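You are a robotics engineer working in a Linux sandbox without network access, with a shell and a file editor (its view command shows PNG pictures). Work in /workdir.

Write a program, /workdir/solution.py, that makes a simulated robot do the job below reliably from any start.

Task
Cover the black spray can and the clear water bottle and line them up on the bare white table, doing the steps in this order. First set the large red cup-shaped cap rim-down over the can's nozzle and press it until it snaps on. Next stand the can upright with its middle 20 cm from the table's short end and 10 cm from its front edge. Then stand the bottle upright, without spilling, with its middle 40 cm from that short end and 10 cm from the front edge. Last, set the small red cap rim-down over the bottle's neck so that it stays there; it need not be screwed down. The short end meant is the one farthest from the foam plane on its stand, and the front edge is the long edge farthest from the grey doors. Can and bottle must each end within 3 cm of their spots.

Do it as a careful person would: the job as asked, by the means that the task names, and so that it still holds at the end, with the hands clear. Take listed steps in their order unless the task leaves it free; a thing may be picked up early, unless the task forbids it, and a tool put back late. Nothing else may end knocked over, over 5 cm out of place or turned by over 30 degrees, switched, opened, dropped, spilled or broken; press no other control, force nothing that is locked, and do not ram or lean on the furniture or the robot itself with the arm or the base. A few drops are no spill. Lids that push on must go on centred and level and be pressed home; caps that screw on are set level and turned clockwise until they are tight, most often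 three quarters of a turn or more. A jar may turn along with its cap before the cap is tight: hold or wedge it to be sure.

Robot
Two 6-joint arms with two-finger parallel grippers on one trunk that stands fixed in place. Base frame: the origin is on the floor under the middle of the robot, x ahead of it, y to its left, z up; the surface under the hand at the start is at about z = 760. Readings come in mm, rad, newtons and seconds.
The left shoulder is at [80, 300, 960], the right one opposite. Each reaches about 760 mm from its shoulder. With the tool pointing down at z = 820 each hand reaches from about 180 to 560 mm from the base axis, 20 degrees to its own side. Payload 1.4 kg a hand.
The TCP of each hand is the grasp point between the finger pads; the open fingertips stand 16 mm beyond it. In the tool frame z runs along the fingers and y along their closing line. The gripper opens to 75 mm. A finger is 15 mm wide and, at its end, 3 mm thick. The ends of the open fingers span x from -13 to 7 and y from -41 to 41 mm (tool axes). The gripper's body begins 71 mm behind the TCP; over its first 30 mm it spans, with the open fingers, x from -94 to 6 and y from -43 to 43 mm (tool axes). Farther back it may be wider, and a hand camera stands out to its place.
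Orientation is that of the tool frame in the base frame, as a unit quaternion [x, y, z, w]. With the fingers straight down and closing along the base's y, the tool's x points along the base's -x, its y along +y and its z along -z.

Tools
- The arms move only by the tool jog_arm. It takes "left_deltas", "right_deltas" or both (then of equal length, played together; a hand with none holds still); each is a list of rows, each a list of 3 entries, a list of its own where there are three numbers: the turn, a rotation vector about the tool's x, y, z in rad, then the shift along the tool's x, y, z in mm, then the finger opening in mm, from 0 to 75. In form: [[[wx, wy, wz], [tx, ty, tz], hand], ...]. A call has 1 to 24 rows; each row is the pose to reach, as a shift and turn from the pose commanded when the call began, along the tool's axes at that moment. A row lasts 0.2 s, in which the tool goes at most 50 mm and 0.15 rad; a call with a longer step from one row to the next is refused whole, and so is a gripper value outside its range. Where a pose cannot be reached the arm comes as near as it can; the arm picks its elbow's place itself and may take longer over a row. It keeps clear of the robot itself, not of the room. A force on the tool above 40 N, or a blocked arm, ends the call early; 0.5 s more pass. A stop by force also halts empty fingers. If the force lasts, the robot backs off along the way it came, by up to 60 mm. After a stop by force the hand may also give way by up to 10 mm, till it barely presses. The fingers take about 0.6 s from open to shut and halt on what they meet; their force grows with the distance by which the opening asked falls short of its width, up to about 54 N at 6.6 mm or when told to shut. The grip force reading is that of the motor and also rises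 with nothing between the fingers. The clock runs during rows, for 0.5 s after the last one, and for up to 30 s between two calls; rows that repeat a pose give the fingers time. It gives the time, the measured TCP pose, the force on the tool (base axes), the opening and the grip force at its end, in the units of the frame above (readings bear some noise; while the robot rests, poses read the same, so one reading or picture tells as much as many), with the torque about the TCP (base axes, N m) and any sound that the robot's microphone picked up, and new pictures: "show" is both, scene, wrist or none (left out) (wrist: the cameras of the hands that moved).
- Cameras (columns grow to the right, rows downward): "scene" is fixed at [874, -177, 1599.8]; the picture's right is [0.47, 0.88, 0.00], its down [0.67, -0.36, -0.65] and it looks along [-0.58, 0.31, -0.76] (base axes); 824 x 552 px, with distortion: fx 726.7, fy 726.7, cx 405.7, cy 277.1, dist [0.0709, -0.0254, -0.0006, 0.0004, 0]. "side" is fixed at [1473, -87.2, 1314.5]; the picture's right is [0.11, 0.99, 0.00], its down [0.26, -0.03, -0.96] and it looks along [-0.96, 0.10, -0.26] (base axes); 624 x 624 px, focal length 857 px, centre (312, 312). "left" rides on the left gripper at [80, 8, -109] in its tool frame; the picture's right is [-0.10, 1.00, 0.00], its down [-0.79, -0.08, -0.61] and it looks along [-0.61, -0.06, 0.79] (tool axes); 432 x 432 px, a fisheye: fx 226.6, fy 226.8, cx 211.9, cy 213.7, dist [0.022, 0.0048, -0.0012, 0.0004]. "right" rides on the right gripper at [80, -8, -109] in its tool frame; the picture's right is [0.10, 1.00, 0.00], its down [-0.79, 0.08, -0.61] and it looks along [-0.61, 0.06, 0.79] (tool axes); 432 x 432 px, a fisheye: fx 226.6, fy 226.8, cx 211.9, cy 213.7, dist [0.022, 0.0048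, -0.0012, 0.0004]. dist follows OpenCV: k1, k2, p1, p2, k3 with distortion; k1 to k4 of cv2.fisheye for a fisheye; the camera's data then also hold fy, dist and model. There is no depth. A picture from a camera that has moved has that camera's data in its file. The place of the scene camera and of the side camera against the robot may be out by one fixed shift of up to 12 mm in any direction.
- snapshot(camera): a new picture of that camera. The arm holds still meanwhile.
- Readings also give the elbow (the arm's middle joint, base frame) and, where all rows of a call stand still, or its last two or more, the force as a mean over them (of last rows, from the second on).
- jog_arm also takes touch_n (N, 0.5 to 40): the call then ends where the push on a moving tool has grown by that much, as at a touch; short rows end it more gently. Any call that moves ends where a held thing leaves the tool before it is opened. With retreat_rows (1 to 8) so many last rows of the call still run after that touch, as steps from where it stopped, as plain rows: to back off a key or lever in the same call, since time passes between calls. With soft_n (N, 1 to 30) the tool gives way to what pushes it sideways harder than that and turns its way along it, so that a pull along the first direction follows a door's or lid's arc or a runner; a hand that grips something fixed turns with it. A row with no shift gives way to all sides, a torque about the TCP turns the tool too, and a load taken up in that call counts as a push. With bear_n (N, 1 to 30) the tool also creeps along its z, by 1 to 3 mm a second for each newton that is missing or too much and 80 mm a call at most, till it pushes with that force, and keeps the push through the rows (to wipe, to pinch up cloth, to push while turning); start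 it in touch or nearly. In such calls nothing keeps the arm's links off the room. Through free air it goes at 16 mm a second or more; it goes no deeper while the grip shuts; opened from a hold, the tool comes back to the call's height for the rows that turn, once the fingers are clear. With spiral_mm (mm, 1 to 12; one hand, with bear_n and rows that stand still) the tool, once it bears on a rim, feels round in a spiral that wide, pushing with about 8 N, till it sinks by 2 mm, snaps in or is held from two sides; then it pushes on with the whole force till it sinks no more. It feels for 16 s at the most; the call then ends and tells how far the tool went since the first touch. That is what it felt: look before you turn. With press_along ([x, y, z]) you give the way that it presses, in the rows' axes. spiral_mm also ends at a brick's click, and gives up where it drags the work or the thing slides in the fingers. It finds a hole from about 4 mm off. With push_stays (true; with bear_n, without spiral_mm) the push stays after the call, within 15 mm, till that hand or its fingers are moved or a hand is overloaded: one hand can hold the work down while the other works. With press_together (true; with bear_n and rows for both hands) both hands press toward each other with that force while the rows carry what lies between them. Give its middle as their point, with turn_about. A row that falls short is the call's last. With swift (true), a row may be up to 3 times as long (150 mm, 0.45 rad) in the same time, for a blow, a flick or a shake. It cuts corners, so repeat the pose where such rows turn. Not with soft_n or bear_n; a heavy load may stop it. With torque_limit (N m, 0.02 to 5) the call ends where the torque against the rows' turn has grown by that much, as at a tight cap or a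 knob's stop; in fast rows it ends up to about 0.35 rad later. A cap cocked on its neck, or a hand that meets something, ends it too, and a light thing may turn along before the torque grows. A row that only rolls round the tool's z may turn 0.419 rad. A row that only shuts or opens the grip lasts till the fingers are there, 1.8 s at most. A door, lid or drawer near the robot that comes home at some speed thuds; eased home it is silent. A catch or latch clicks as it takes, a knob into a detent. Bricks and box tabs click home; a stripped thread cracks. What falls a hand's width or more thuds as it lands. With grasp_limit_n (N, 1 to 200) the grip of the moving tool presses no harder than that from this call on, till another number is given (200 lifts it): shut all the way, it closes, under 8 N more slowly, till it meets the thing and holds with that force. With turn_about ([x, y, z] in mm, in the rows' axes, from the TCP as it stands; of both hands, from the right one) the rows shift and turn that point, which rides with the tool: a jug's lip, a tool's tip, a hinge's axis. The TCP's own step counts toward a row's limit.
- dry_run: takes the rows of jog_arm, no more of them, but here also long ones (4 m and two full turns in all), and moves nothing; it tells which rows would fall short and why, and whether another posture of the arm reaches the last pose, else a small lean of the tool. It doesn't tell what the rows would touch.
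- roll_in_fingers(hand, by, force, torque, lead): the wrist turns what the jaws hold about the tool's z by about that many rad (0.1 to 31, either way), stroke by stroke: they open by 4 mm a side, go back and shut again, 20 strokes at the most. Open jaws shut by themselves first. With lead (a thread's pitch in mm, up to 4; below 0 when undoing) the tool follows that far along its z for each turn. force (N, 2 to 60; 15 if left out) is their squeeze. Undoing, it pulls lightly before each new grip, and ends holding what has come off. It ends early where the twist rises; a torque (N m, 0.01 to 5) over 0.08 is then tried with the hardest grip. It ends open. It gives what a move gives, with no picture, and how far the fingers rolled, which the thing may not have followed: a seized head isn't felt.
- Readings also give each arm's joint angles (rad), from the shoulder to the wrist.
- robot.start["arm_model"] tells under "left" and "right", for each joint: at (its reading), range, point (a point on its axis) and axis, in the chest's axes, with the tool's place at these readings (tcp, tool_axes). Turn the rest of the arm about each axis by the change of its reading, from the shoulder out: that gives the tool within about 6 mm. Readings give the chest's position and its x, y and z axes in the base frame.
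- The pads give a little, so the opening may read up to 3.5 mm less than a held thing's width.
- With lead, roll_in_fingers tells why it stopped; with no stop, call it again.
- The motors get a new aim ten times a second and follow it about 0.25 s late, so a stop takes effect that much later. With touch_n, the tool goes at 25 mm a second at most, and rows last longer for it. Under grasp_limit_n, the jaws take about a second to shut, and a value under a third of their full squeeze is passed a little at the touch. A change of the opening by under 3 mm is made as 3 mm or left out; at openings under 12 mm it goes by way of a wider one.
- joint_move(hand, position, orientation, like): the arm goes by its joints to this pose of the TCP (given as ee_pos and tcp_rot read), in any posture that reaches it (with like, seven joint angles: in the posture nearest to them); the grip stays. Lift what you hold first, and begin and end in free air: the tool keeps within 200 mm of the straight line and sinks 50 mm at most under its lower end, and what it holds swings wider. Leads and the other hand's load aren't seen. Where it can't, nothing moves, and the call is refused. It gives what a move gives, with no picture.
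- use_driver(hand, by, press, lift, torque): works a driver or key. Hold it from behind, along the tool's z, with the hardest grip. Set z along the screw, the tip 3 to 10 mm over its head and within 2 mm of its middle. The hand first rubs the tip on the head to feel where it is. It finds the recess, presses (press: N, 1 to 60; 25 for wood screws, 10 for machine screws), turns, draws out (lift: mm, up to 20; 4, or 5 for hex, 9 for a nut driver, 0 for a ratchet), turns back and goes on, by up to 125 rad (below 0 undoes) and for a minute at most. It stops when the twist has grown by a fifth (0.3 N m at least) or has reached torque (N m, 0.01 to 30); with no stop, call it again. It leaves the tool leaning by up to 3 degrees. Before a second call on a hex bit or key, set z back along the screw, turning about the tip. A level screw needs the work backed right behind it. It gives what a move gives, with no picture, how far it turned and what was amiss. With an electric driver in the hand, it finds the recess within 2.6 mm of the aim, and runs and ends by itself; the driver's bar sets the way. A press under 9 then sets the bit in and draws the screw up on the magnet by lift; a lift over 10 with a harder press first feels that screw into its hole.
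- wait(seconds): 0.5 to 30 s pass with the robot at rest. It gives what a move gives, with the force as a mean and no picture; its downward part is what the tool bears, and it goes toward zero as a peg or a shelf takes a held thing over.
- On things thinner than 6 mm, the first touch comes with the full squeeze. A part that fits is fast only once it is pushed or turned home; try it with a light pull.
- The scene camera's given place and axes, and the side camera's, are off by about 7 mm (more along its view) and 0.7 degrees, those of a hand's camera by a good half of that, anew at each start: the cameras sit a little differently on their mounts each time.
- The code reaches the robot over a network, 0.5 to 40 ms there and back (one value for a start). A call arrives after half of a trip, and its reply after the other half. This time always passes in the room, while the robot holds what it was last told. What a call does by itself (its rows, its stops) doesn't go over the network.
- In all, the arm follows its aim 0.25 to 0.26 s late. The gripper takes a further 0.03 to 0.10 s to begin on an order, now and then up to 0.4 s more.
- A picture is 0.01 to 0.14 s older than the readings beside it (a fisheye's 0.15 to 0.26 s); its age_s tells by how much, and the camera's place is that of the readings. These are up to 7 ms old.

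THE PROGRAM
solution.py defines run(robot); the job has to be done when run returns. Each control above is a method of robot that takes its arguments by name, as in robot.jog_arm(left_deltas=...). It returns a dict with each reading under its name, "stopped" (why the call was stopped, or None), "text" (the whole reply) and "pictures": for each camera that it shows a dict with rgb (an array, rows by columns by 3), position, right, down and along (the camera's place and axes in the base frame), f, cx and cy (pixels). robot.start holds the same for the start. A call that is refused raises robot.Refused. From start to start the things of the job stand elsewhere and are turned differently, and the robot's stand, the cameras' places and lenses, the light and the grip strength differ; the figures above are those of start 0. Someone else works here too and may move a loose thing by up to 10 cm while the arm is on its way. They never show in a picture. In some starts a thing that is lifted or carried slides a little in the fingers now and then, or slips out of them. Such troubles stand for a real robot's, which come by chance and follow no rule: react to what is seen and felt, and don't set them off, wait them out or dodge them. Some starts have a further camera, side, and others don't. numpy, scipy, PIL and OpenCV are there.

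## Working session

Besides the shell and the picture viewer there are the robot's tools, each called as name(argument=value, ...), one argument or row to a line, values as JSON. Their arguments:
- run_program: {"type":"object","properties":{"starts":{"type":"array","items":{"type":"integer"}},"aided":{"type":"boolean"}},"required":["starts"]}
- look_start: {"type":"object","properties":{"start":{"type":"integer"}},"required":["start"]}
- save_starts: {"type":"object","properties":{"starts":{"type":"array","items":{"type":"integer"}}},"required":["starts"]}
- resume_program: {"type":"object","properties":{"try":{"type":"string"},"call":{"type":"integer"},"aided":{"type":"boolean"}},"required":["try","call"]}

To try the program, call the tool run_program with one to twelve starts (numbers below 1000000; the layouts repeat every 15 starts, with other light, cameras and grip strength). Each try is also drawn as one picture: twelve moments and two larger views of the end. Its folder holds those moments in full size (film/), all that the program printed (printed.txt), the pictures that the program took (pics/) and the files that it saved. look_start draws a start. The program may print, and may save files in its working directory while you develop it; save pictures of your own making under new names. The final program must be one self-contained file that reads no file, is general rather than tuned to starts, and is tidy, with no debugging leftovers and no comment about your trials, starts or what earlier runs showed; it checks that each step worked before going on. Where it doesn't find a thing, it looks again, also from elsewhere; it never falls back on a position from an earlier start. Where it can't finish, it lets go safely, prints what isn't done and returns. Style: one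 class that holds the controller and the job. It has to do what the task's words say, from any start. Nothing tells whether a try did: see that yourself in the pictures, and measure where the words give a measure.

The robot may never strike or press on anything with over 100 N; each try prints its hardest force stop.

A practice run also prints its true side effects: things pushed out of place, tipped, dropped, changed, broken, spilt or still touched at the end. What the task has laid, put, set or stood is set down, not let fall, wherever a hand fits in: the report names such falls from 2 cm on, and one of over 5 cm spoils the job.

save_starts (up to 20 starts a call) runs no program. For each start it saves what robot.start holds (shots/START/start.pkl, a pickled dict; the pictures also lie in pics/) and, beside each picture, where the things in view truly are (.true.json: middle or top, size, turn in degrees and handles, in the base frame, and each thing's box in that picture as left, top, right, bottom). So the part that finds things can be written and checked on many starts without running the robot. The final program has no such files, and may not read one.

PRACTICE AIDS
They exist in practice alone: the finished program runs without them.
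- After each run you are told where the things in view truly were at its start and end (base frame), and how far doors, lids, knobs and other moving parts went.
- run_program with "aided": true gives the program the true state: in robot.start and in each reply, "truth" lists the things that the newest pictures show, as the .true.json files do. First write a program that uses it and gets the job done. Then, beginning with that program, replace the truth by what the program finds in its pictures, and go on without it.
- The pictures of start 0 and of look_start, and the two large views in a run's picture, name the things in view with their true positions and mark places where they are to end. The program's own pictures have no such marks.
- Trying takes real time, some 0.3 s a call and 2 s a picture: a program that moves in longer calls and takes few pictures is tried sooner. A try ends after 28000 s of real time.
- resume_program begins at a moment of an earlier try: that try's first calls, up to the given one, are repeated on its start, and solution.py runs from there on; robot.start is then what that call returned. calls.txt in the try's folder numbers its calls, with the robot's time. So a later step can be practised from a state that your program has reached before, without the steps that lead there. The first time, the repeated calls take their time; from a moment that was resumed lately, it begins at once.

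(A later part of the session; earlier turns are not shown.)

```bash
cd /workdir && cat src/a_head.py src/b_geom.py src/c_vision.py
```

```text
"""Cap the spray can and the water bottle and line them up on the table.

The outlines of the things, of the table's edges and of the fingers are fitted in
the pictures. One Kalman filter turns these fits into the places of the things and
into the errors of the cameras and of the arms. The arms are soft, so every load
that they carry or press with is fed forward as an offset of the commanded pose.
Units are mm, rad and N, in the robot's base frame.
"""
from itertools import product
from types import SimpleNamespace as Bag

import cv2
import numpy as np
from scipy.sparse.csgraph import dijkstra
from scipy.spatial import ConvexHull
from scipy.spatial.transform import Rotation

DEG = np.pi / 180
UP = np.array([0.0, 0.0, 1.0])
TOOL_DOWN = np.diag([-1.0, 1.0, -1.0])
HANDS = ("left", "right")
TABLE_Z = 760.0

# The job: (from the front edge, from the short end), and where the caps' rims come to sit.
SPOTS = {"can": (100, 200), "bottle": (100, 400)}
BIG_CAP_SEAT = 147.0
SMALL_CAP_SEAT = 228.0
CAN_TOP = 179.0
BOTTLE_TOP = 243.0
PRESS = 17.0  # the force that the arm must be able to put on the big cap
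LIFT = 14.0  # how high things are carried
APPROACH = 70.0  # the length of the straight way into a grip
REST_VIEW = (35, 12)  # the pitch and the inward turn (degrees) of a hand at rest
OTHER_VIEWS = ((45, 45), (30, -10), (60, 25))
WORK_AREA = (150.0, -860.0)  # in y, from the short end: the wall lies beyond the one, other things beyond the other

# The arms.
STIFFNESS = np.array([80.0, 80.0, 80.0, 10.0, 10.0, 10.0])  # N m / rad
FRICTION_LAG = np.array([3.0, 7.0, 5.0, 5.0, 4.0, 4.0]) / 1000  # rad
MAX_OFFSET = 97.0  # the most by which a command may lead the tool
STEADY_OFFSET = 57.0  # with a longer lead, an arm that stands still may be stopped as blocked
BEAM_FRONT, BEAM_TOP, MAST_RADIUS = 175.0, 865.0, 35.0  # the trunk
ROW_TIME = 0.2
RED_BLUR = 0.45  # px by which blur eats into a red outline
HAND_WANDER = np.array([0.8, 0.8, 0.8, 0.002, 0.002, 0.003])  # what the model of the arm's errors misses

# Spheres (x, y, z, radius) that cover the hand, in tool axes. A finger's y counts from its pad.
FINGER_SPHERES = np.array([(-2, -2, 7, 10), (-8, -4, -10, 16), (-28, 2, -18, 12), (-6, 7, -32, 15), (-32, 7, -34, 15),
                           (-58, 6, -38, 14), (-8, 12, -55, 18), (-40, 12, -55, 18), (-68, 8, -54, 16),
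                           (-86, 6, -58, 13)], float)
HAND_SPHERES = np.array([(-20, 20, -85, 28), (-20, -20, -85, 28), (-68, 20, -85, 28), (-68, -20, -85, 28),
                         (-44, 0, -130, 34), (-45, 0, -175, 42), (-100, 0, -185, 46), (30, 0, -135, 24),
                         (84, 0, -120, 33)], float)
FINGER_COUNT = 2 * len(FINGER_SPHERES)
# The corners of a finger, and the straight pieces of its outline as its hand's camera sees it.
FINGER_CORNERS = np.array([(8, 0, 17), (-9, 0, 17), (8, 4, 17), (-9, 4, 17), (8, 0, -62), (-66, 0, -62),
                           (8, 29, -55), (-60, 22, -62)], float)
FINGER_LINES = np.array([[(-9.5, -0.9, 10), (-38.3, 0.2, -26)], [(7.7, 2.4, 11), (7.6, 5.6, -7)],
                         [(7.1, 9.9, -18), (6.7, 21.1, -44)]])

# The things. Heights count from their feet.
#   outline: (kind, colour, radius, height, rounding); a "side" has two heights instead
#   mark:    (colour, radius, height) of a patch to look for
#   body:    (radius, top) of the cylinders that cover it
#   grip:    (depth beyond the TCP, height) of the point on its axis at which it is held
#   stride:  how far it is carried between two checks of the grip
THINGS = {
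    "big cap": Bag(
        outline=[("top", "red", 32.1, 51.5, 4.5), ("bottom", "red", 32.1, 0, 0.5), ("side", "red", 32.1, 2, 46)],
        mark=("red", 20, 25), body=[(33, 51)], grip=(3, 34), widths=(57, 68), opening=75, squeeze=20,
        weight=0.0, stride=150, pitches=(15, 25, 50)),
    "small cap": Bag(
        outline=[("top", "red", 17, 22.4, 1.4), ("bottom", "red", 17, 0, 0.5), ("side", "red", 17, 1, 20)],
        mark=("red", 8, 11), body=[(17.5, 22)], grip=(8, 14.5), widths=(29, 37), opening=56, squeeze=15,
        weight=0.0, stride=150, pitches=(15, 30, 45)),
    "can": Bag(
        outline=[("upper", "red", 31.9, 144.8, 0), ("side", "red", 31.9, 133, 143),
                 ("lower", "dark", 32.1, 4.1, 0), ("side", "dark", 32.1, 5, 14)],
        mark=("red", 31, 138), body=[(33, 155), (18, CAN_TOP)], grip=(0, 130), widths=(60, 69), opening=75,
        squeeze=30, weight=3.9, stride=40, pitches=(30, 45, 75)),
    "bottle": Bag(
        outline=[("upper", "red", 17.4, 223.1, 0.5), ("lower", "red", 17.4, 218.3, 0.5),
                 ("side", "red", 17.4, 219.3, 222.3), ("upper", "teal", 37.9, 139.2, 0),
                 ("side", "teal", 37.9, 128, 137), ("lower", "dark", 38.2, 22.6, 0), ("side", "dark", 38.2, 24, 31)],
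        mark=("teal", 38, 133), body=[(38.5, 170), (31, 190), (18, BOTTLE_TOP)], grip=(0, 235), widths=(24, 36),
        opening=56, squeeze=200, weight=6.8, stride=150, pitches=(40, 55, 80)),
}
CAPPED_CAN = Bag(
    outline=[("top", "red", 32.1, BIG_CAP_SEAT + 51.5, 4.5), ("side", "red", 32.1, 150, 193)]
    + THINGS["can"].outline[1:],
    mark=("red", 20, 170), body=[(33, BIG_CAP_SEAT + 51)], grip=(3, BIG_CAP_SEAT + 28), widths=(57, 68), opening=75,
    squeeze=30, weight=4.0, stride=40, pitches=(20, 35, 70))

# The robot stands at the table's front edge, with the short end meant to its left. For each edge: the
# stretch in which a point of it is looked for, its outward direction, and how much of it is used.
EDGES = {
    "front edge": Bag(between=((120, -80), (450, -80)), outward=180 * DEG, half_length=310),
    "short end": Bag(between=((670, 220), (670, 520)), outward=90 * DEG, half_length=230),
}
EDGE_ROUNDING = 10.0


# ---------------------------------------------------------------------------------------- geometry

def other_hand(hand):
    return HANDS[1 - HANDS.index(hand)]


def length(v):
    return np.linalg.norm(v, axis=-1)


def unit(v):
    return v / (length(v)[..., None] + 1e-12)


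def rotation(vector):
    return cv2.Rodrigues(np.asarray(vector, float))[0]


def rotation_vector(matrix):
    return Rotation.from_matrix(matrix).as_rotvec()


def spin(axis, angle):
    """Rotation matrices about the x, y or z axis (0, 1, 2)."""
    i, j = (axis + 1) % 3, (axis + 2) % 3
    matrix = np.zeros(np.shape(angle) + (3, 3))
    matrix[..., axis, axis] = 1
    matrix[..., i, i] = matrix[..., j, j] = np.cos(angle)
    matrix[..., j, i] = np.sin(angle)
    matrix[..., i, j] = -np.sin(angle)
    return matrix


def tool_axes(pose):
    """A pose is (x, y, z, heading, bank, pitch); at pitch 0 the fingers point straight down."""
    return spin(2, pose[..., 3]) @ spin(0, pose[..., 4]) @ spin(1, -pose[..., 5]) @ TOOL_DOWN


def as_pose(position, axes):
    heading, bank, pitch = Rotation.from_matrix(axes @ TOOL_DOWN).as_euler("ZXY")
    return np.r_[position, heading, bank, -pitch]


def backed_off(pose, distance):
    """The pose drawn back along the fingers."""
    moved = np.array(pose, float)
    moved[..., :3] -= distance * tool_axes(moved)[..., 2]
    return moved


def raised(pose, height):
    return pose + np.array([0, 0, height, 0, 0, 0])


def pose_distance(a, b):
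    return np.maximum(length((a - b)[..., :3]), 300 * length((a - b)[..., 3:]))


def pose_sigma(mm, degrees):
    return np.r_[np.broadcast_to(mm, 3), np.full(3, degrees * DEG)]


def shifted_jacobian(jacobian, lever):
    """The Jacobian (shift, turn) of a frame that rides at this lever on another."""
    return np.vstack([jacobian[:3] + np.cross(jacobian[3:].T, lever).T, jacobian[3:]])


def arm_geometry(model, chest):
    joints = [0, 1, 3, 4, 5, 6]
    at, limits, points, axes = (np.array(model[key], float)[joints] for key in ("at", "range", "point", "axis"))
    cross = points[5] + axes[5] * ((points[4] - points[5]) @ axes[5])
    links = np.diff([*points[1:4], cross], axis=0)
    return Bag(base=np.r_[points[0, :2], points[1, 2]] + chest, shoulder=length((points[1] - points[0])[:2]),
               lengths=length(links), bend=at[1] + at[2] - np.arctan2(length(links[1, :2]), links[1, 2]),
               tool=np.array(model["tool_axes"]) @ (model["tcp"] - cross), limits=limits)


def forward(arm, q):
    """The TCP's position and axes, and a point and the axis of each joint."""
    turn = spin(2, -q[..., 0])
    out, side = turn[..., 0], turn[..., 1]
    lean = np.cumsum(q[..., 1:4], -1) - [0, arm.bend, 0]
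    links = arm.lengths[:, None] * (np.sin(lean)[..., None] * out[..., None, :] + np.cos(lean)[..., None] * UP)
    none = np.zeros_like(out)[..., None, :]
    points = arm.base + np.cumsum(np.concatenate([none, arm.shoulder * out[..., None, :], links, none], -2), -2)
    wrist = turn @ spin(1, lean[..., 2] - np.pi)
    axes = wrist @ spin(0, q[..., 4] - np.pi / 2) @ spin(2, q[..., 5]) @ TOOL_DOWN
    joint_axes = np.stack([-turn[..., 2], side, side, side, wrist[..., 0], -axes[..., 2]], -2)
    return points[..., 5, :] + axes @ arm.tool, axes, points, joint_axes


def inverse(arm, position, axes):
    """Joint angles with the elbow up. Beyond its reach the arm comes out straight."""
    cross = position - axes @ arm.tool - arm.base
    azimuth = np.arctan2(cross[..., 1], cross[..., 0])
    m = spin(2, -azimuth) @ axes @ TOOL_DOWN
    lean = np.arctan2(m[..., 0, 2], m[..., 2, 2]) + np.pi
    upper, fore, wrist = arm.lengths
    out = length(cross[..., :2]) - arm.shoulder - wrist * np.sin(lean)
    up = cross[..., 2] - wrist * np.cos(lean)
    elbow = np.arccos(np.clip((out ** 2 + up ** 2 - upper ** 2 - fore ** 2) / (2 * upper * fore), -1, 1))
    shoulder = np.arctan2(out, up) - np.arctan2(fore * np.sin(elbow), upper + fore * np.cos(elbow))
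    return np.stack([-azimuth, shoulder, elbow + arm.bend, lean - shoulder - elbow - arm.bend,
                     np.arccos(np.clip(m[..., 1, 2], -1, 1)), np.arctan2(m[..., 1, 0], m[..., 1, 1])], -1)


def joint_room(arm, q):
    """How far the nearest joint is from its limit; a straight elbow counts as one."""
    room = np.minimum(q - arm.limits[:, 0], arm.limits[:, 1] - q).min(-1)
    return np.minimum(room, (q[..., 2] - arm.bend - 0.1) / 4)


def levers(arm, q):
    """The torque at each joint (N m) for one newton upward at the TCP."""
    position, _, points, joint_axes = forward(arm, q)
    return np.cross(joint_axes, position[..., None, :] - points)[..., 2] / 1000


def weight_torques(arm, q, load):
    """The torque at each joint from the arm's own weight and from its load."""
    position, axes, points, joint_axes = forward(arm, q)
    weights = [(13.7, points[..., 1:3, :].mean(-2), 2), (9.8, points[..., 2:4, :].mean(-2), 3),
               (8.3, points[..., 4, :], 4), (6.4, position + axes @ [-30, 0, -100], 6),
               (np.asarray(load)[..., None], position, 6)]
    return -sum(weight * np.cross(joint_axes, place[..., None, :] - points)[..., 2] * (np.arange(6) < borne_by)
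                for weight, place, borne_by in weights) / 1000


def compliance(arm, q):
    """How far the TCP gives way (mm) for each newton of vertical force."""
    return length(forward(arm, q + levers(arm, q) / STIFFNESS)[0] - forward(arm, q)[0])


def arm_spheres(arm, q, opening):
    """Centres and radii of spheres round the fingers, the hand and the links, in this order."""
    position, axes, points, _ = forward(arm, q)
    finger = FINGER_SPHERES + [0, opening / 2, 0, 0]
    hand = np.vstack([finger, finger * [1, -1, 1, 1], HAND_SPHERES])
    centres = position[..., None, :] + hand[:, :3] @ np.swapaxes(axes, -1, -2)
    fore, upper = np.linspace(0, 1, 5)[:, None], np.linspace(0, 1, 5)[:-1, None]
    links = [points[..., 3:4, :] * (1 - fore) + points[..., 2:3, :] * fore,
             points[..., 1:2, :] * (1 - upper) + points[..., 2:3, :] * upper]
    return np.concatenate([centres, *links], -2), np.r_[hand[:, 3], np.full(9, 45.0)]


def hand_solids(opening):
    """The fingers and the gripper's body as convex solids (rows of plane equations), in tool axes."""
    finger = FINGER_CORNERS + [0, opening / 2, 0]
    body = np.array(list(product((-94, 2), (-60, 60), (-110, -56))), float)
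    return [ConvexHull(corners).equations for corners in (finger, finger * [1, -1, 1], body)]


def behind_solid(eye, points, planes, margin):
    start = planes[:, :3] @ eye + planes[:, 3] - margin
    slope = (points - eye) @ planes[:, :3].T
    crossing = -start / np.where(np.abs(slope) < 1e-9, 1e-9, slope)
    enters = np.where(slope < 0, crossing, 0).max(1)
    return enters < np.where(slope >= 0, crossing, 1).min(1).clip(max=1)


def behind_spheres(eye, points, centres, radii):
    rays = points - eye
    along = np.clip((centres - eye) @ rays.T / (rays ** 2).sum(1), 0, 1)
    return (length(eye + along[..., None] * rays - centres[:, None]) < radii[:, None]).any(0)


def behind_cylinder(eye, points, foot, radius, top):
    rays = points - eye
    run = length(rays[:, :2]) + 1e-9
    nearest = rays[:, :2] @ (foot - eye)[:2] / run ** 2
    miss = length(eye[:2] + nearest[:, None] * rays[:, :2] - foot[:2])
    half = np.sqrt(np.maximum(radius ** 2 - miss ** 2, 0)) / run
    ends = np.clip([nearest - half, nearest + half], 0, 1)
    heights = eye[2] + ends * rays[:, 2] - foot[2]
    return (ends[1] > ends[0]) & (heights.min(0) < top) & (heights.max(0) > 0)


# ------------------------------------------------------------------------------------------ pictures

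def make_view(name, picture):
    """A white-balanced picture as colour layers (for edges) and masks (for searching), with its lens."""
    rgb = picture["rgb"].astype(np.float32)
    light = rgb.mean(2)
    grey = rgb.max(2) - rgb.min(2) < 0.35 * light + 1
    white_level = np.percentile(light[grey], 85)
    grey &= (rgb.max(2) < 250) | (light <= light[grey].min())
    white = np.median(rgb[grey & (light >= np.percentile(light[grey], 60))], axis=0) + 1e-3
    r, g, b = np.moveaxis(rgb * (white.mean() / white), 2, 0)
    light = (r + g + b) / 3
    layers = dict(red=r - 1.6 * g + 0.6 * b, teal=(g + b) / 2 - r, dark=-light, light=light)
    masks = dict(red=np.clip(layers["red"] / (0.4 * light + 10), 0, 1),
                 teal=np.clip(layers["teal"] / (0.35 * light + 10), 0, 1),
                 dark=-1.5 * np.log(light + 8), light=np.clip(3 * light / white_level, 1, 2.4))
    return Bag(name=name, layers=layers, masks=masks, white=white_level, size=np.array(light.shape[::-1]),
               focal=np.array([picture["f"], picture.get("fy", picture["f"])]),
               centre=np.array([picture["cx"], picture["cy"]]), dist=picture.get("dist"),
               fisheye=picture.get("model") == "fisheye")


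def camera_axes(picture):
    return Rotation.from_matrix(np.array([picture["right"], picture["down"], picture["along"]]).T).as_matrix()


def project(view, points):
    """Pixels, and which of them lie in the picture."""
    x, y, z = np.moveaxis((points - view.position) @ view.axes, -1, 0)
    k = view.dist
    if view.fisheye:
        radius = np.hypot(x, y) + 1e-9
        angle = np.arctan2(radius, z)
        scale = angle * np.polyval([*k[::-1], 1], angle ** 2) / radius
        a, b, valid = x * scale, y * scale, angle < 1.03
    else:
        a, b = x / np.maximum(z, 1), y / np.maximum(z, 1)
        r2 = a * a + b * b
        valid = (z > 1) & (r2 < 1.2)
        if k is not None:
            gain = np.polyval([k[4], k[1], k[0], 1], r2)
            a, b = (a * gain + 2 * k[2] * a * b + k[3] * (r2 + 2 * a * a),
                    b * gain + 2 * k[3] * a * b + k[2] * (r2 + 2 * b * b))
    pixels = np.stack([a, b], -1) * view.focal + view.centre
    return pixels, valid & (pixels > 4).all(-1) & (pixels < view.size - 5).all(-1)


def sample(image, pixels):
    places = pixels.reshape(-1, pixels.shape[-2], 2).astype(np.float32)
    values = cv2.remap(image, places, None, cv2.INTER_LINEAR, borderMode=cv2.BORDER_REPLICATE)
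    return values.reshape(pixels.shape[:-1])


def round_outline(parts, eye, focal):
    """Pieces (points, outward normals, colour) of a round thing's outline as seen from the eye, in its own axes."""
    toward = unit(eye * [1, 1, 0])
    across, distance = np.cross(UP, toward), max(length(eye[:2]), 1)
    pieces = []
    for kind, colour, radius, a, b in parts:
        limb = np.arccos(min(radius / distance, 0.98))
        scale = focal / length(eye - a * UP)
        if kind == "side":
            count = int(np.clip((b - a) * scale * distance / length(eye - a * UP) / 2.5, 1, 20))
            heights = a + (b - a) * (np.arange(count) + 0.5) / count
            for sign in (1, -1):
                normal = np.cos(limb) * toward + sign * np.sin(limb) * across
                pieces.append((radius * normal + heights[:, None] * UP, np.tile(normal, (count, 1)), colour))
            continue
        sign = 1 if kind in ("top", "upper") else -1
        is_end = kind in ("top", "bottom")
        middle, half = (np.pi, np.pi - limb) if is_end and sign * (eye[2] - a) > 0 else (0, limb)
        count = int(np.clip(2 * half * radius * scale / 3, 5, 40))
        angles = middle + half * ((np.arange(count) + 0.5) * 2 / count - 1) * (1 if is_end else 0.88)
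        radial = np.cos(angles)[:, None] * toward + np.sin(angles)[:, None] * across
        points = (radius - b) * radial + (a - sign * b) * UP
        normals = unit(np.cross(points - eye, np.cross(UP, radial)))
        normals *= np.where(normals[:, 2:] * sign > 0, 1, -1)
        pieces.append((points + b * normals, normals, colour))
    return pieces


def line_outline(start, end, count, outward, eye):
    points = start + (end - start) * ((np.arange(count) + 0.5) / count)[:, None]
    normals = unit(np.cross(points - eye, end - start))
    return points, normals * np.where(normals @ outward > 0, 1, -1)[:, None]


def edge_outline(edge, eye):
    start, end = (np.array([-EDGE_ROUNDING, sign * edge.half_length, -EDGE_ROUNDING]) for sign in (-1, 1))
    points, normals = line_outline(start, end, edge.half_length // 6, np.array([1, 0, 0]), eye)
    return [(points + EDGE_ROUNDING * normals, normals, "light")]


def finger_outline(opening, eye):
    pieces = []
    for side, (index, line) in product((1, -1), enumerate(FINGER_LINES + [0, opening / 2, 0])):
        outward = np.array([0, side if index else -side, 0])
        pieces.append((*line_outline(*line * [1, side, 1], 7, outward, eye), "dark"))
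    return pieces


def best_overlay(view, model, spread):
    """Slide an outline over the picture as far as its uncertainty allows: (score, change of pose)."""
    root = np.linalg.cholesky(spread + 1e-10 * np.eye(6))
    motion = model.motion @ root
    across = np.einsum("ni,nij->nj", model.normals, motion)
    _, strengths, directions = np.linalg.svd(across / np.sqrt(len(across)), full_matrices=False)
    steps = [np.linspace(-3, 3, 2 * min(int(2.5 * strength), 25) + 1) * (strength >= 0.4) for strength in strengths[:2]]
    trials = np.array(list(product(*steps))) @ directions[:2]
    pixels = model.pixels + np.einsum("nij,tj->tni", motion, trials)
    scores = np.zeros(len(trials))
    for colour in set(model.colours):
        mine = model.colours == colour
        inside, outside = (sample(view.masks[colour], pixels[:, mine] + step * model.normals[mine])
                           for step in (-1.8, 1.8))
        scores += np.clip(inside - outside, 0, 0.6).sum(1) / 0.6 / len(across)
    best = np.argmax(scores - 0.01 * (trials ** 2).sum(1))
    return scores[best], root @ trials[best]


def find_edges(view, model, reach):
    """For each point of an outline: how many pixels out its edge lies, and whether there is one."""
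    steps = np.arange(-reach - 3, reach + 3.01, 0.5)
    places = steps[6:-6]
    offsets, found = np.zeros(len(model.pixels)), np.zeros(len(model.pixels), bool)
    for colour in set(model.colours):
        mine = model.colours == colour
        normals = model.normals[mine, None]
        line = model.pixels[mine, None] + steps[:, None] * normals
        along = normals[..., ::-1] * [1, -1]
        value, light = (np.mean([sample(view.layers[layer], line + k * along) for k in (-1, 0, 1)], 0)
                        for layer in (colour, "light"))
        drop = (value[:, :-4] + value[:, 1:-3] - value[:, 3:-1] - value[:, 4:])[:, 4:-4] / 2
        rows = np.arange(len(drop))
        peak = np.argmax(drop * (1 - 0.3 * (places / reach) ** 2), 1)
        for _ in range(2):
            peak = np.clip(peak, 1, len(places) - 2)
            peak = peak + np.argmax([drop[rows, peak + k] for k in (-1, 0, 1)], 0) - 1
        inner = (peak > 0) & (peak < len(places) - 1)
        peak = np.clip(peak, 1, len(places) - 2)
        before, top, after = (drop[rows, peak + k] for k in (-1, 0, 1))
        offsets[mine] = places[peak] + 0.25 * np.clip((before - after) / np.minimum(before - 2 * top + after, -1e-6), -1, 1)
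        offsets[mine] += RED_BLUR * (colour == "red")
        inside, outside = value[rows, peak + 3], value[rows, peak + 10]
        light_in, light_out = light[rows, peak + 3], light[rows, peak + 10]
        sharp = {"red": (inside > 0.2 * light_in + 4) & (outside < 0.55 * inside),
                 "teal": (inside > 0.15 * light_in + 4) & (outside < 0.7 * inside),
                 "dark": light_in < 0.72 * light_out,
                 "light": (light_out < 0.8 * light_in) & (light_in > 0.5 * view.white)}[colour]
        found[mine] = sharp & inner & (top > 4)
    return offsets, found
```

```bash
cd /workdir && cat src/d_estimate.py
```

```text
class Job:
    """The controller, with what it knows of the scene, and the steps of the job.

    A step that goes wrong raises RuntimeError; the hands are then cleared, and the job goes on
    from what the cameras show.
    """

    def __init__(self, robot):
        self.robot = robot
        self.things = dict(THINGS)
        self.located = set()  # the things and edges that have a place
        self.seen = set()  # those that the latest pictures showed
        self.views = []
        self.state, self.covariance = np.zeros(0), np.zeros((0, 0))
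        self.frames, self.arms = {}, {}
        for name in THINGS:
            self.add_frame(name, None, np.zeros(3), np.eye(3), np.zeros(6))
        for name, edge in EDGES.items():
            self.add_frame(name, None, np.r_[np.mean(edge.between, 0), TABLE_Z], spin(2, edge.outward), np.zeros(6))
        for hand in HANDS:
            self.add_arm(hand, robot.start)
        self.cameras = [name for name in ("scene", "side", *HANDS) if name in robot.start["pictures"]]
        for name in self.cameras:
            self.add_camera(name, robot.start["pictures"][name])
        for hand, arm in self.arms.items():
            # In the starting posture the fingertips lie close to where they are read.
            position, _, jacobian = self.frame(hand + " base")
            _, _, at_tool = self.frame(hand)
            at_tool[:, self.frames[hand].slots] = 0
            sagged = forward(arm, arm.q + self.joint_errors(arm, arm.q, 0))[0]
            self.correct(at_tool[:3] / 2, (position - sagged) / 2)

    # ------------------------------------------------------------------ the filter and its frames

    def add_states(self, mean, sigma):
        slots = np.arange(len(sigma)) + len(self.state)
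        self.state = np.r_[self.state, mean]
        self.covariance = np.pad(self.covariance, (0, len(sigma)))
        self.covariance[slots, slots] = np.square(sigma)
        return slots

    def add_frame(self, name, parent, position, axes, sigma):
        """A frame's six states are its shift and turn from this place, along its own axes."""
        self.frames[name] = Bag(parent=parent, position=position, axes=axes, slots=self.add_states(np.zeros(6), sigma))

    def add_arm(self, hand, start):
        arm = self.arms[hand] = arm_geometry(start["arm_model"][hand], np.array(start["chest position"]))
        self.read_arm(hand, start)
        arm.home, arm.aim, arm.trim, arm.load = arm.read[0], arm.q, np.zeros(6), 0.0
        arm.command, arm.pose, arm.opening, arm.held = arm.read, as_pose(*arm.read), 75.0, None
        arm.offsets = self.add_states(np.zeros(6), np.array([0.3, 0.45, 0.6, 2.3, 1.5, 2.8]) * DEG)
        arm.flex = self.add_states(np.array([0.04, 0.045, 0.03, 0.28, 0.28, 0.28]) * DEG,
                                   np.array([0.01, 0.015, 0.03, 0.15, 0.15, 0.15]) * DEG)
        self.add_frame(hand + " base", None, arm.home, spin(1, -0.85 * DEG), pose_sigma(20, 0.25))
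        self.add_frame(hand, hand + " base", np.array([1.2, 0, -5.0]), np.eye(3), HAND_WANDER)

    def add_camera(self, name, picture):
        position, axes = np.array(picture["position"], float), camera_axes(picture)
        if name in HANDS:
            tcp, tool = self.arms[name].read
            self.add_frame(name + " camera", name, (position - tcp) @ tool, tool.T @ axes, pose_sigma((2, 2.3, 5.5), 0.35))
        else:
            self.add_frame(name + " camera", None, position, axes, pose_sigma((7, 7, 10), 0.6))

    def read_arm(self, hand, reply):
        arm = self.arms[hand]
        arm.read = np.array(reply[hand + "_ee_pos"], float), Rotation.from_quat(reply[hand + "_tcp_rot"]).as_matrix()
        arm.q, arm.width = inverse(arm, *arm.read), reply[hand + "_grip_width"]

    def joint_errors(self, arm, q, load):
        return self.state[arm.offsets] + self.state[arm.flex] * weight_torques(arm, q, load)

    def placement(self, name):
        """A frame's position and axes in its parent."""
        frame = self.frames[name]
        change = self.state[frame.slots]
        return frame.position + frame.axes @ change[:3], frame.axes @ rotation(change[3:])

    def frame(self, name):
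        """A frame's true position and axes, and how these shift and turn with the states."""
        if name is None:
            return np.zeros(3), np.eye(3), np.zeros((6, len(self.state)))
        frame = self.frames[name]
        position, axes, jacobian = self.frame(frame.parent)
        if name in HANDS:
            arm = self.arms[name]
            tcp, tool, points, joint_axes = forward(arm, arm.q + self.joint_errors(arm, arm.q, arm.load))
            per_joint = np.vstack([axes @ np.cross(joint_axes, tcp - points).T, axes @ joint_axes.T])
            lever = axes @ (tcp - arm.home)
            position, axes, jacobian = position + lever, axes @ tool, shifted_jacobian(jacobian, lever)
            jacobian[:, arm.offsets] += per_joint
            jacobian[:, arm.flex] += per_joint * weight_torques(arm, arm.q, arm.load)
        shift, turn = self.placement(name)
        jacobian = shifted_jacobian(jacobian, axes @ shift)
        jacobian[:, frame.slots] += np.kron(np.eye(2), axes @ frame.axes)
        return position + axes @ shift, axes @ turn, jacobian

    def foot(self, name):
        return self.frame(name)[0]

    def set_place(self, name, parent, position, axes, sigma):
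        """Forget where a thing was. The place is in the base frame; the thing then rides on the parent."""
        origin, parent_axes, _ = self.frame(parent)
        frame = self.frames[name]
        frame.parent, frame.position, frame.axes = parent, (position - origin) @ parent_axes, parent_axes.T @ axes
        self.state[frame.slots] = 0
        self.covariance[frame.slots] = self.covariance[:, frame.slots] = 0
        self.loosen(name, sigma)
        self.located.add(name)

    def loosen(self, name, sigma):
        slots = self.frames[name].slots
        self.covariance[slots, slots] += np.square(sigma)

    def correct(self, jacobian, innovation):
        """The Kalman update for measurements of unit variance."""
        spread = jacobian @ self.covariance
        gain = np.linalg.solve(spread @ jacobian.T + np.eye(len(innovation)), spread).T
        self.state = self.state + gain @ innovation
        self.covariance = self.covariance - (gain @ spread + spread.T @ gain.T) / 2

    def let_wander(self, hand, travelled):
        """The part of a hand's error that the model misses changes as the hand moves."""
        slots, kept = self.frames[hand].slots, np.exp(-travelled / 150)
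        self.state[slots] *= kept
        self.covariance[slots] *= kept
        self.covariance[:, slots] *= kept
        self.loosen(hand, HAND_WANDER * np.sqrt(1 - kept ** 2))

    # ------------------------------------------------------------------------------------- seeing

    def aim_view(self, view):
        """Give a view its camera's present place and all that can hide something from it."""
        view.position, view.axes, view.jacobian = self.frame(view.name + " camera")
        view.hands = {}
        for hand, arm in self.arms.items():
            position, axes, _ = self.frame(hand)
            centres, radii = arm_spheres(arm, inverse(arm, position, axes), arm.width)
            first = FINGER_COUNT + (len(HAND_SPHERES) if hand == view.name else 4)
            view.hands[hand] = position, axes, hand_solids(arm.width), centres[first:], radii[first:]
        view.bodies = {name: (self.foot(name), self.things[name].body) for name in self.things if name in self.located}

    def in_sight(self, view, name, place, points):
        """Which points of something at this place are hidden by no arm and by no thing that stands beside it."""
        hidden = np.zeros(len(points), bool)
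        for hand, (position, axes, solids, centres, radii) in view.hands.items():
            if hand != name:
                hidden |= behind_spheres(view.position, points, centres, radii)
                for planes in solids:
                    hidden |= behind_solid((view.position - position) @ axes, (points - position) @ axes, planes, 1.0)
        for other, (foot, body) in view.bodies.items():
            if other != name and length((foot - place)[:2]) > 25:
                for radius, top in body:
                    hidden |= behind_cylinder(view.position, points, foot, radius, top)
        return ~hidden

    def outline(self, view, name, position, axes):
        """The visible part of an outline in pixels, and how it moves as the thing shifts and turns."""
        eye = (view.position - position) @ axes
        if name in HANDS:
            pieces = finger_outline(self.arms[name].width, eye)
        elif name in EDGES:
            pieces = edge_outline(EDGES[name], eye)
        else:
            pieces = round_outline(self.things[name].outline, eye, view.focal[0])
        arms, normals = (np.vstack([piece[i] for piece in pieces]) @ axes.T for i in (0, 1))
        numbers = np.repeat(np.arange(len(pieces)), [len(piece[0]) for piece in pieces])
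        pixels, visible = project(view, position + arms)
        visible[visible] = self.in_sight(view, name, position, position + arms[visible])
        if visible.sum() < 8:
            return None
        arms, normals, numbers, pixels = arms[visible], normals[visible], numbers[visible], pixels[visible]
        per_mm = np.moveaxis(project(view, position + arms + 0.1 * np.eye(3)[:, None])[0] - pixels, 0, 2) / 0.1
        along = np.einsum("nij,nj->ni", per_mm, np.cross(normals, position + arms - view.position))
        across, outward = unit(along[:, ::-1] * [1, -1]), np.einsum("nij,nj->ni", per_mm, normals)
        scale = (across * outward).sum(1)
        return Bag(pixels=pixels, normals=across * np.sign(scale)[:, None], scale=np.abs(scale), numbers=numbers,
                   motion=np.concatenate([per_mm, np.cross(arms[:, None], per_mm)], 2), share=visible.mean(),
                   colours=np.array([piece[2] for piece in pieces])[numbers])

    def slack(self, name):
        """How far something may have gone unnoticed, along its own axes."""
        if name in HANDS:
            return pose_sigma(0.5, 0.1)
        if name in EDGES:
            return np.array([4, 0.1, 0.5, 1e-4, 1e-4, 0.5 * DEG])
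        if self.frames[name].parent is None and self.foot(name)[2] < TABLE_Z + 10:
            return pose_sigma((4, 4, 0.3), 0.05)
        return pose_sigma(3, 3)

    def fit(self, view, name, position, axes, spread):
        """Fit an outline to a picture, from this pose and as far as its spread against the camera allows."""
        model = self.outline(view, name, position, axes)
        if model is None:
            return None
        score, change = best_overlay(view, model, spread)
        result = Bag(share=model.share, quality=0.0, vivid=0.0, hits=0)
        prior = np.linalg.inv(spread + 1e-10 * np.eye(6))
        for reach in (5, 3, 2, 2):
            result.position, result.axes = position + change[:3], rotation(change[3:]) @ axes
            model = self.outline(view, name, result.position, result.axes)
            if model is None or score < 0.2:
                return result
            offsets, found = find_edges(view, model, reach)
            slopes, step = np.einsum("ni,nij->nj", model.normals, model.motion), np.zeros(6)
            for width in (1, 0.5, 0.3, 0.25, 0.25):
                weights = 3 * found / (1 + ((offsets - slopes @ step) / (width * reach)) ** 2) ** 2
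                step = np.linalg.solve((slopes.T * weights) @ slopes + prior, (slopes.T * weights) @ offsets - prior @ change)
            change = change + step
        good = found & (np.abs(offsets - slopes @ step) < (1.5 if name in EDGES else 0.9))
        by_colour = [good[model.colours == c].mean() for c in set(model.colours) if (model.colours == c).sum() >= 6]
        result.quality, result.hits = min([good.mean()] + [share + 0.35 for share in by_colour]), good.sum()
        vivid = good[model.colours != "dark"]
        result.vivid = vivid.mean() if len(vivid) >= 12 else result.quality
        if result.hits >= 8:
            # Each colour and each piece of an outline has an error of its own, on top of that of each point.
            together = 0.12 + (2.0 if name in EDGES else 0.1) * model.scale[good]
            noise = ((model.numbers[good, None] == model.numbers[good]) * np.outer(together, together)
                     + 0.08 ** 2 * model.normals[good] @ model.normals[good].T
                     + 0.35 ** 2 * (model.colours[good, None] == model.colours[good])
                     + (1.5 if name in EDGES else 0.35) ** 2 * np.eye(result.hits))
            basis, result.slopes = np.linalg.qr(np.linalg.solve(np.linalg.cholesky(noise), slopes[good]))
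            result.offsets = basis.T @ np.linalg.solve(np.linalg.cholesky(noise), offsets[good])
        return result

    def absorb(self, view, name, fit):
        """Update the filter with a fit. What disagrees with it has moved, so its place is loosened."""
        state = self.state
        for last in (False, False, True):
            position, axes, jacobian = self.frame(name)
            eye, eye_axes, eye_jacobian = self.frame(view.name + " camera")
            back = view.axes @ eye_axes.T
            gap = np.r_[fit.position - view.position - back @ (position - eye), rotation_vector(fit.axes @ axes.T @ back.T)]
            slopes = fit.slopes @ np.kron(np.eye(2), back) @ (jacobian - shifted_jacobian(eye_jacobian, position - eye))
            innovation = fit.offsets + fit.slopes @ gap + slopes @ (self.state - state)
            weighted = np.linalg.solve(slopes @ self.covariance @ slopes.T + np.eye(6), innovation)
            if last:
                self.state = state
                self.correct(slopes, innovation)
            elif innovation @ weighted > 25 and name not in HANDS:
                self.loosen(name, self.slack(name))
            else:
                self.state = state + self.covariance @ slopes.T @ weighted

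    def track(self, view, name):
        """Look for something where it should be: True if it is there, False if not, None if the picture can't tell."""
        self.aim_view(view)
        position, axes, jacobian = self.frame(name)
        relative = jacobian - shifted_jacobian(view.jacobian, position - view.position)
        slack = np.kron(np.eye(2), axes) * self.slack(name)
        fit = self.fit(view, name, position, axes, relative @ self.covariance @ relative.T + slack @ slack.T)
        if fit is not None and (fit.quality >= 0.6 or fit.vivid >= 0.68) and fit.hits >= 10:
            self.absorb(view, name, fit)
            return True
        return False if fit is not None and fit.share > 0.45 and fit.vivid < 0.5 else None

    def likely_places(self, view, name):
        """Places at which something may be, going by the colours of one picture."""
        if name in EDGES:
            return [np.r_[xy, TABLE_Z] for xy in np.linspace(*EDGES[name].between, 9)]
        colour, radius, height = self.things[name].mark
        feet = np.array(list(product(range(120, 900, 7), range(-480, 480, 7), [TABLE_Z])))
        pixels, visible = project(view, feet + radius * unit((view.position - feet) * [1, 1, 0]) + height * UP)
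        feet = feet[visible & (sample(view.masks[colour], pixels[None])[0] > 0.55)]
        _, cell, counts = np.unique(feet // 45, axis=0, return_inverse=True, return_counts=True)
        return [feet[cell.ravel() == i].mean(0) for i in np.argsort(-counts)[:40]]

    def find(self, name, views):
        """Search the whole table, and take the place on which the pictures agree best."""
        axes = spin(2, EDGES[name].outward) if name in EDGES else np.eye(3)
        sigma = np.array([15, 0.1, 0.5, 1e-4, 1e-4, 1.2 * DEG]) if name in EDGES else pose_sigma((15, 15, 0.3), 0.05)
        own = np.kron(np.eye(2), axes) * sigma

        def spread(view, position):
            camera = shifted_jacobian(view.jacobian, position - view.position)
            return camera @ self.covariance @ camera.T + own @ own.T

        def support(view, position):
            fit = self.fit(view, name, position, axes, spread(view, position))
            return 0 if fit is None else fit.share * np.sqrt(fit.hits + 10) * (fit.quality - 0.45)

        places = []
        for view in views:
            self.aim_view(view)
            models = [(self.outline(view, name, place, axes), place) for place in self.likely_places(view, name)]
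            ranked = sorted(((best_overlay(view, model, spread(view, place))[0] * model.share ** 0.3, tuple(place))
                             for model, place in models if model is not None), reverse=True)
            for _, place in ranked[:4]:
                fit = self.fit(view, name, np.array(place), axes, spread(view, np.array(place)))
                if fit.quality >= 0.65 and fit.hits >= 12 and (name in EDGES or self.is_vacant(name, fit.position, -8)):
                    places.append(np.r_[fit.position[:2], TABLE_Z])
        places = [place for i, place in enumerate(places) if all(length(place - other) > 10 for other in places[:i])]
        scores = [sum(support(view, place) for view in views) for place in places]
        if not places or max(scores) < 0.5:
            return False
        self.set_place(name, None, places[np.argmax(scores)], axes, sigma)
        return any([self.track(view, name) for view in views])

    def is_vacant(self, name, foot, margin):
        return all(length((foot - place)[:2]) > self.things[name].body[0][0] + self.things[other].body[0][0] + margin
                   for other, place in self.layout().items() if other != name and place[2] < TABLE_Z + 30)

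    def layout(self):
        return {name: self.foot(name) for name in self.things if name in self.located and self.frames[name].parent is None}

    def study(self, pictures, survey=False):
        """Follow all things in new pictures; a survey takes in the table's edges too. Returns those that are amiss."""
        views = [make_view(name, picture) for name, picture in pictures.items()]
        self.views += views
        for view in views:
            if survey and view.name in HANDS:
                self.track(view, view.name)
        amiss = []
        for name in [*self.things, *EDGES] if survey else self.things:
            results = [False]
            if name in self.located:
                self.loosen(name, self.slack(name) / 40)
                results = [self.track(view, name) for view in views]
            if True not in results and False in results and self.frames[name].parent is not None:
                self.loosen(name, pose_sigma(6, 6))
                results = [self.track(view, name) for view in views]
            if True in results:
                self.seen.add(name)
            elif False in results:
                amiss.append(name)
        return amiss

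    def search(self, names):
        for name in dict.fromkeys(names):
            if name not in self.seen and self.frames[name].parent is None and self.find(name, self.views):
                self.seen.add(name)

    def look(self, *cameras, wanted=(), survey=False):
        """Look with these cameras. If something is amiss or is wanted and not seen, use the rest too, and search."""
        def pictures(names):
            return {name: self.robot.snapshot(camera=name)["pictures"][name] for name in names}

        self.views, self.seen = [], set()
        amiss = self.study(pictures(cameras), survey) if cameras else []
        if amiss or not cameras or set(wanted) - self.seen:
            amiss += self.study(pictures(name for name in self.cameras if name not in cameras), survey)
            self.search([*amiss, *wanted])
```

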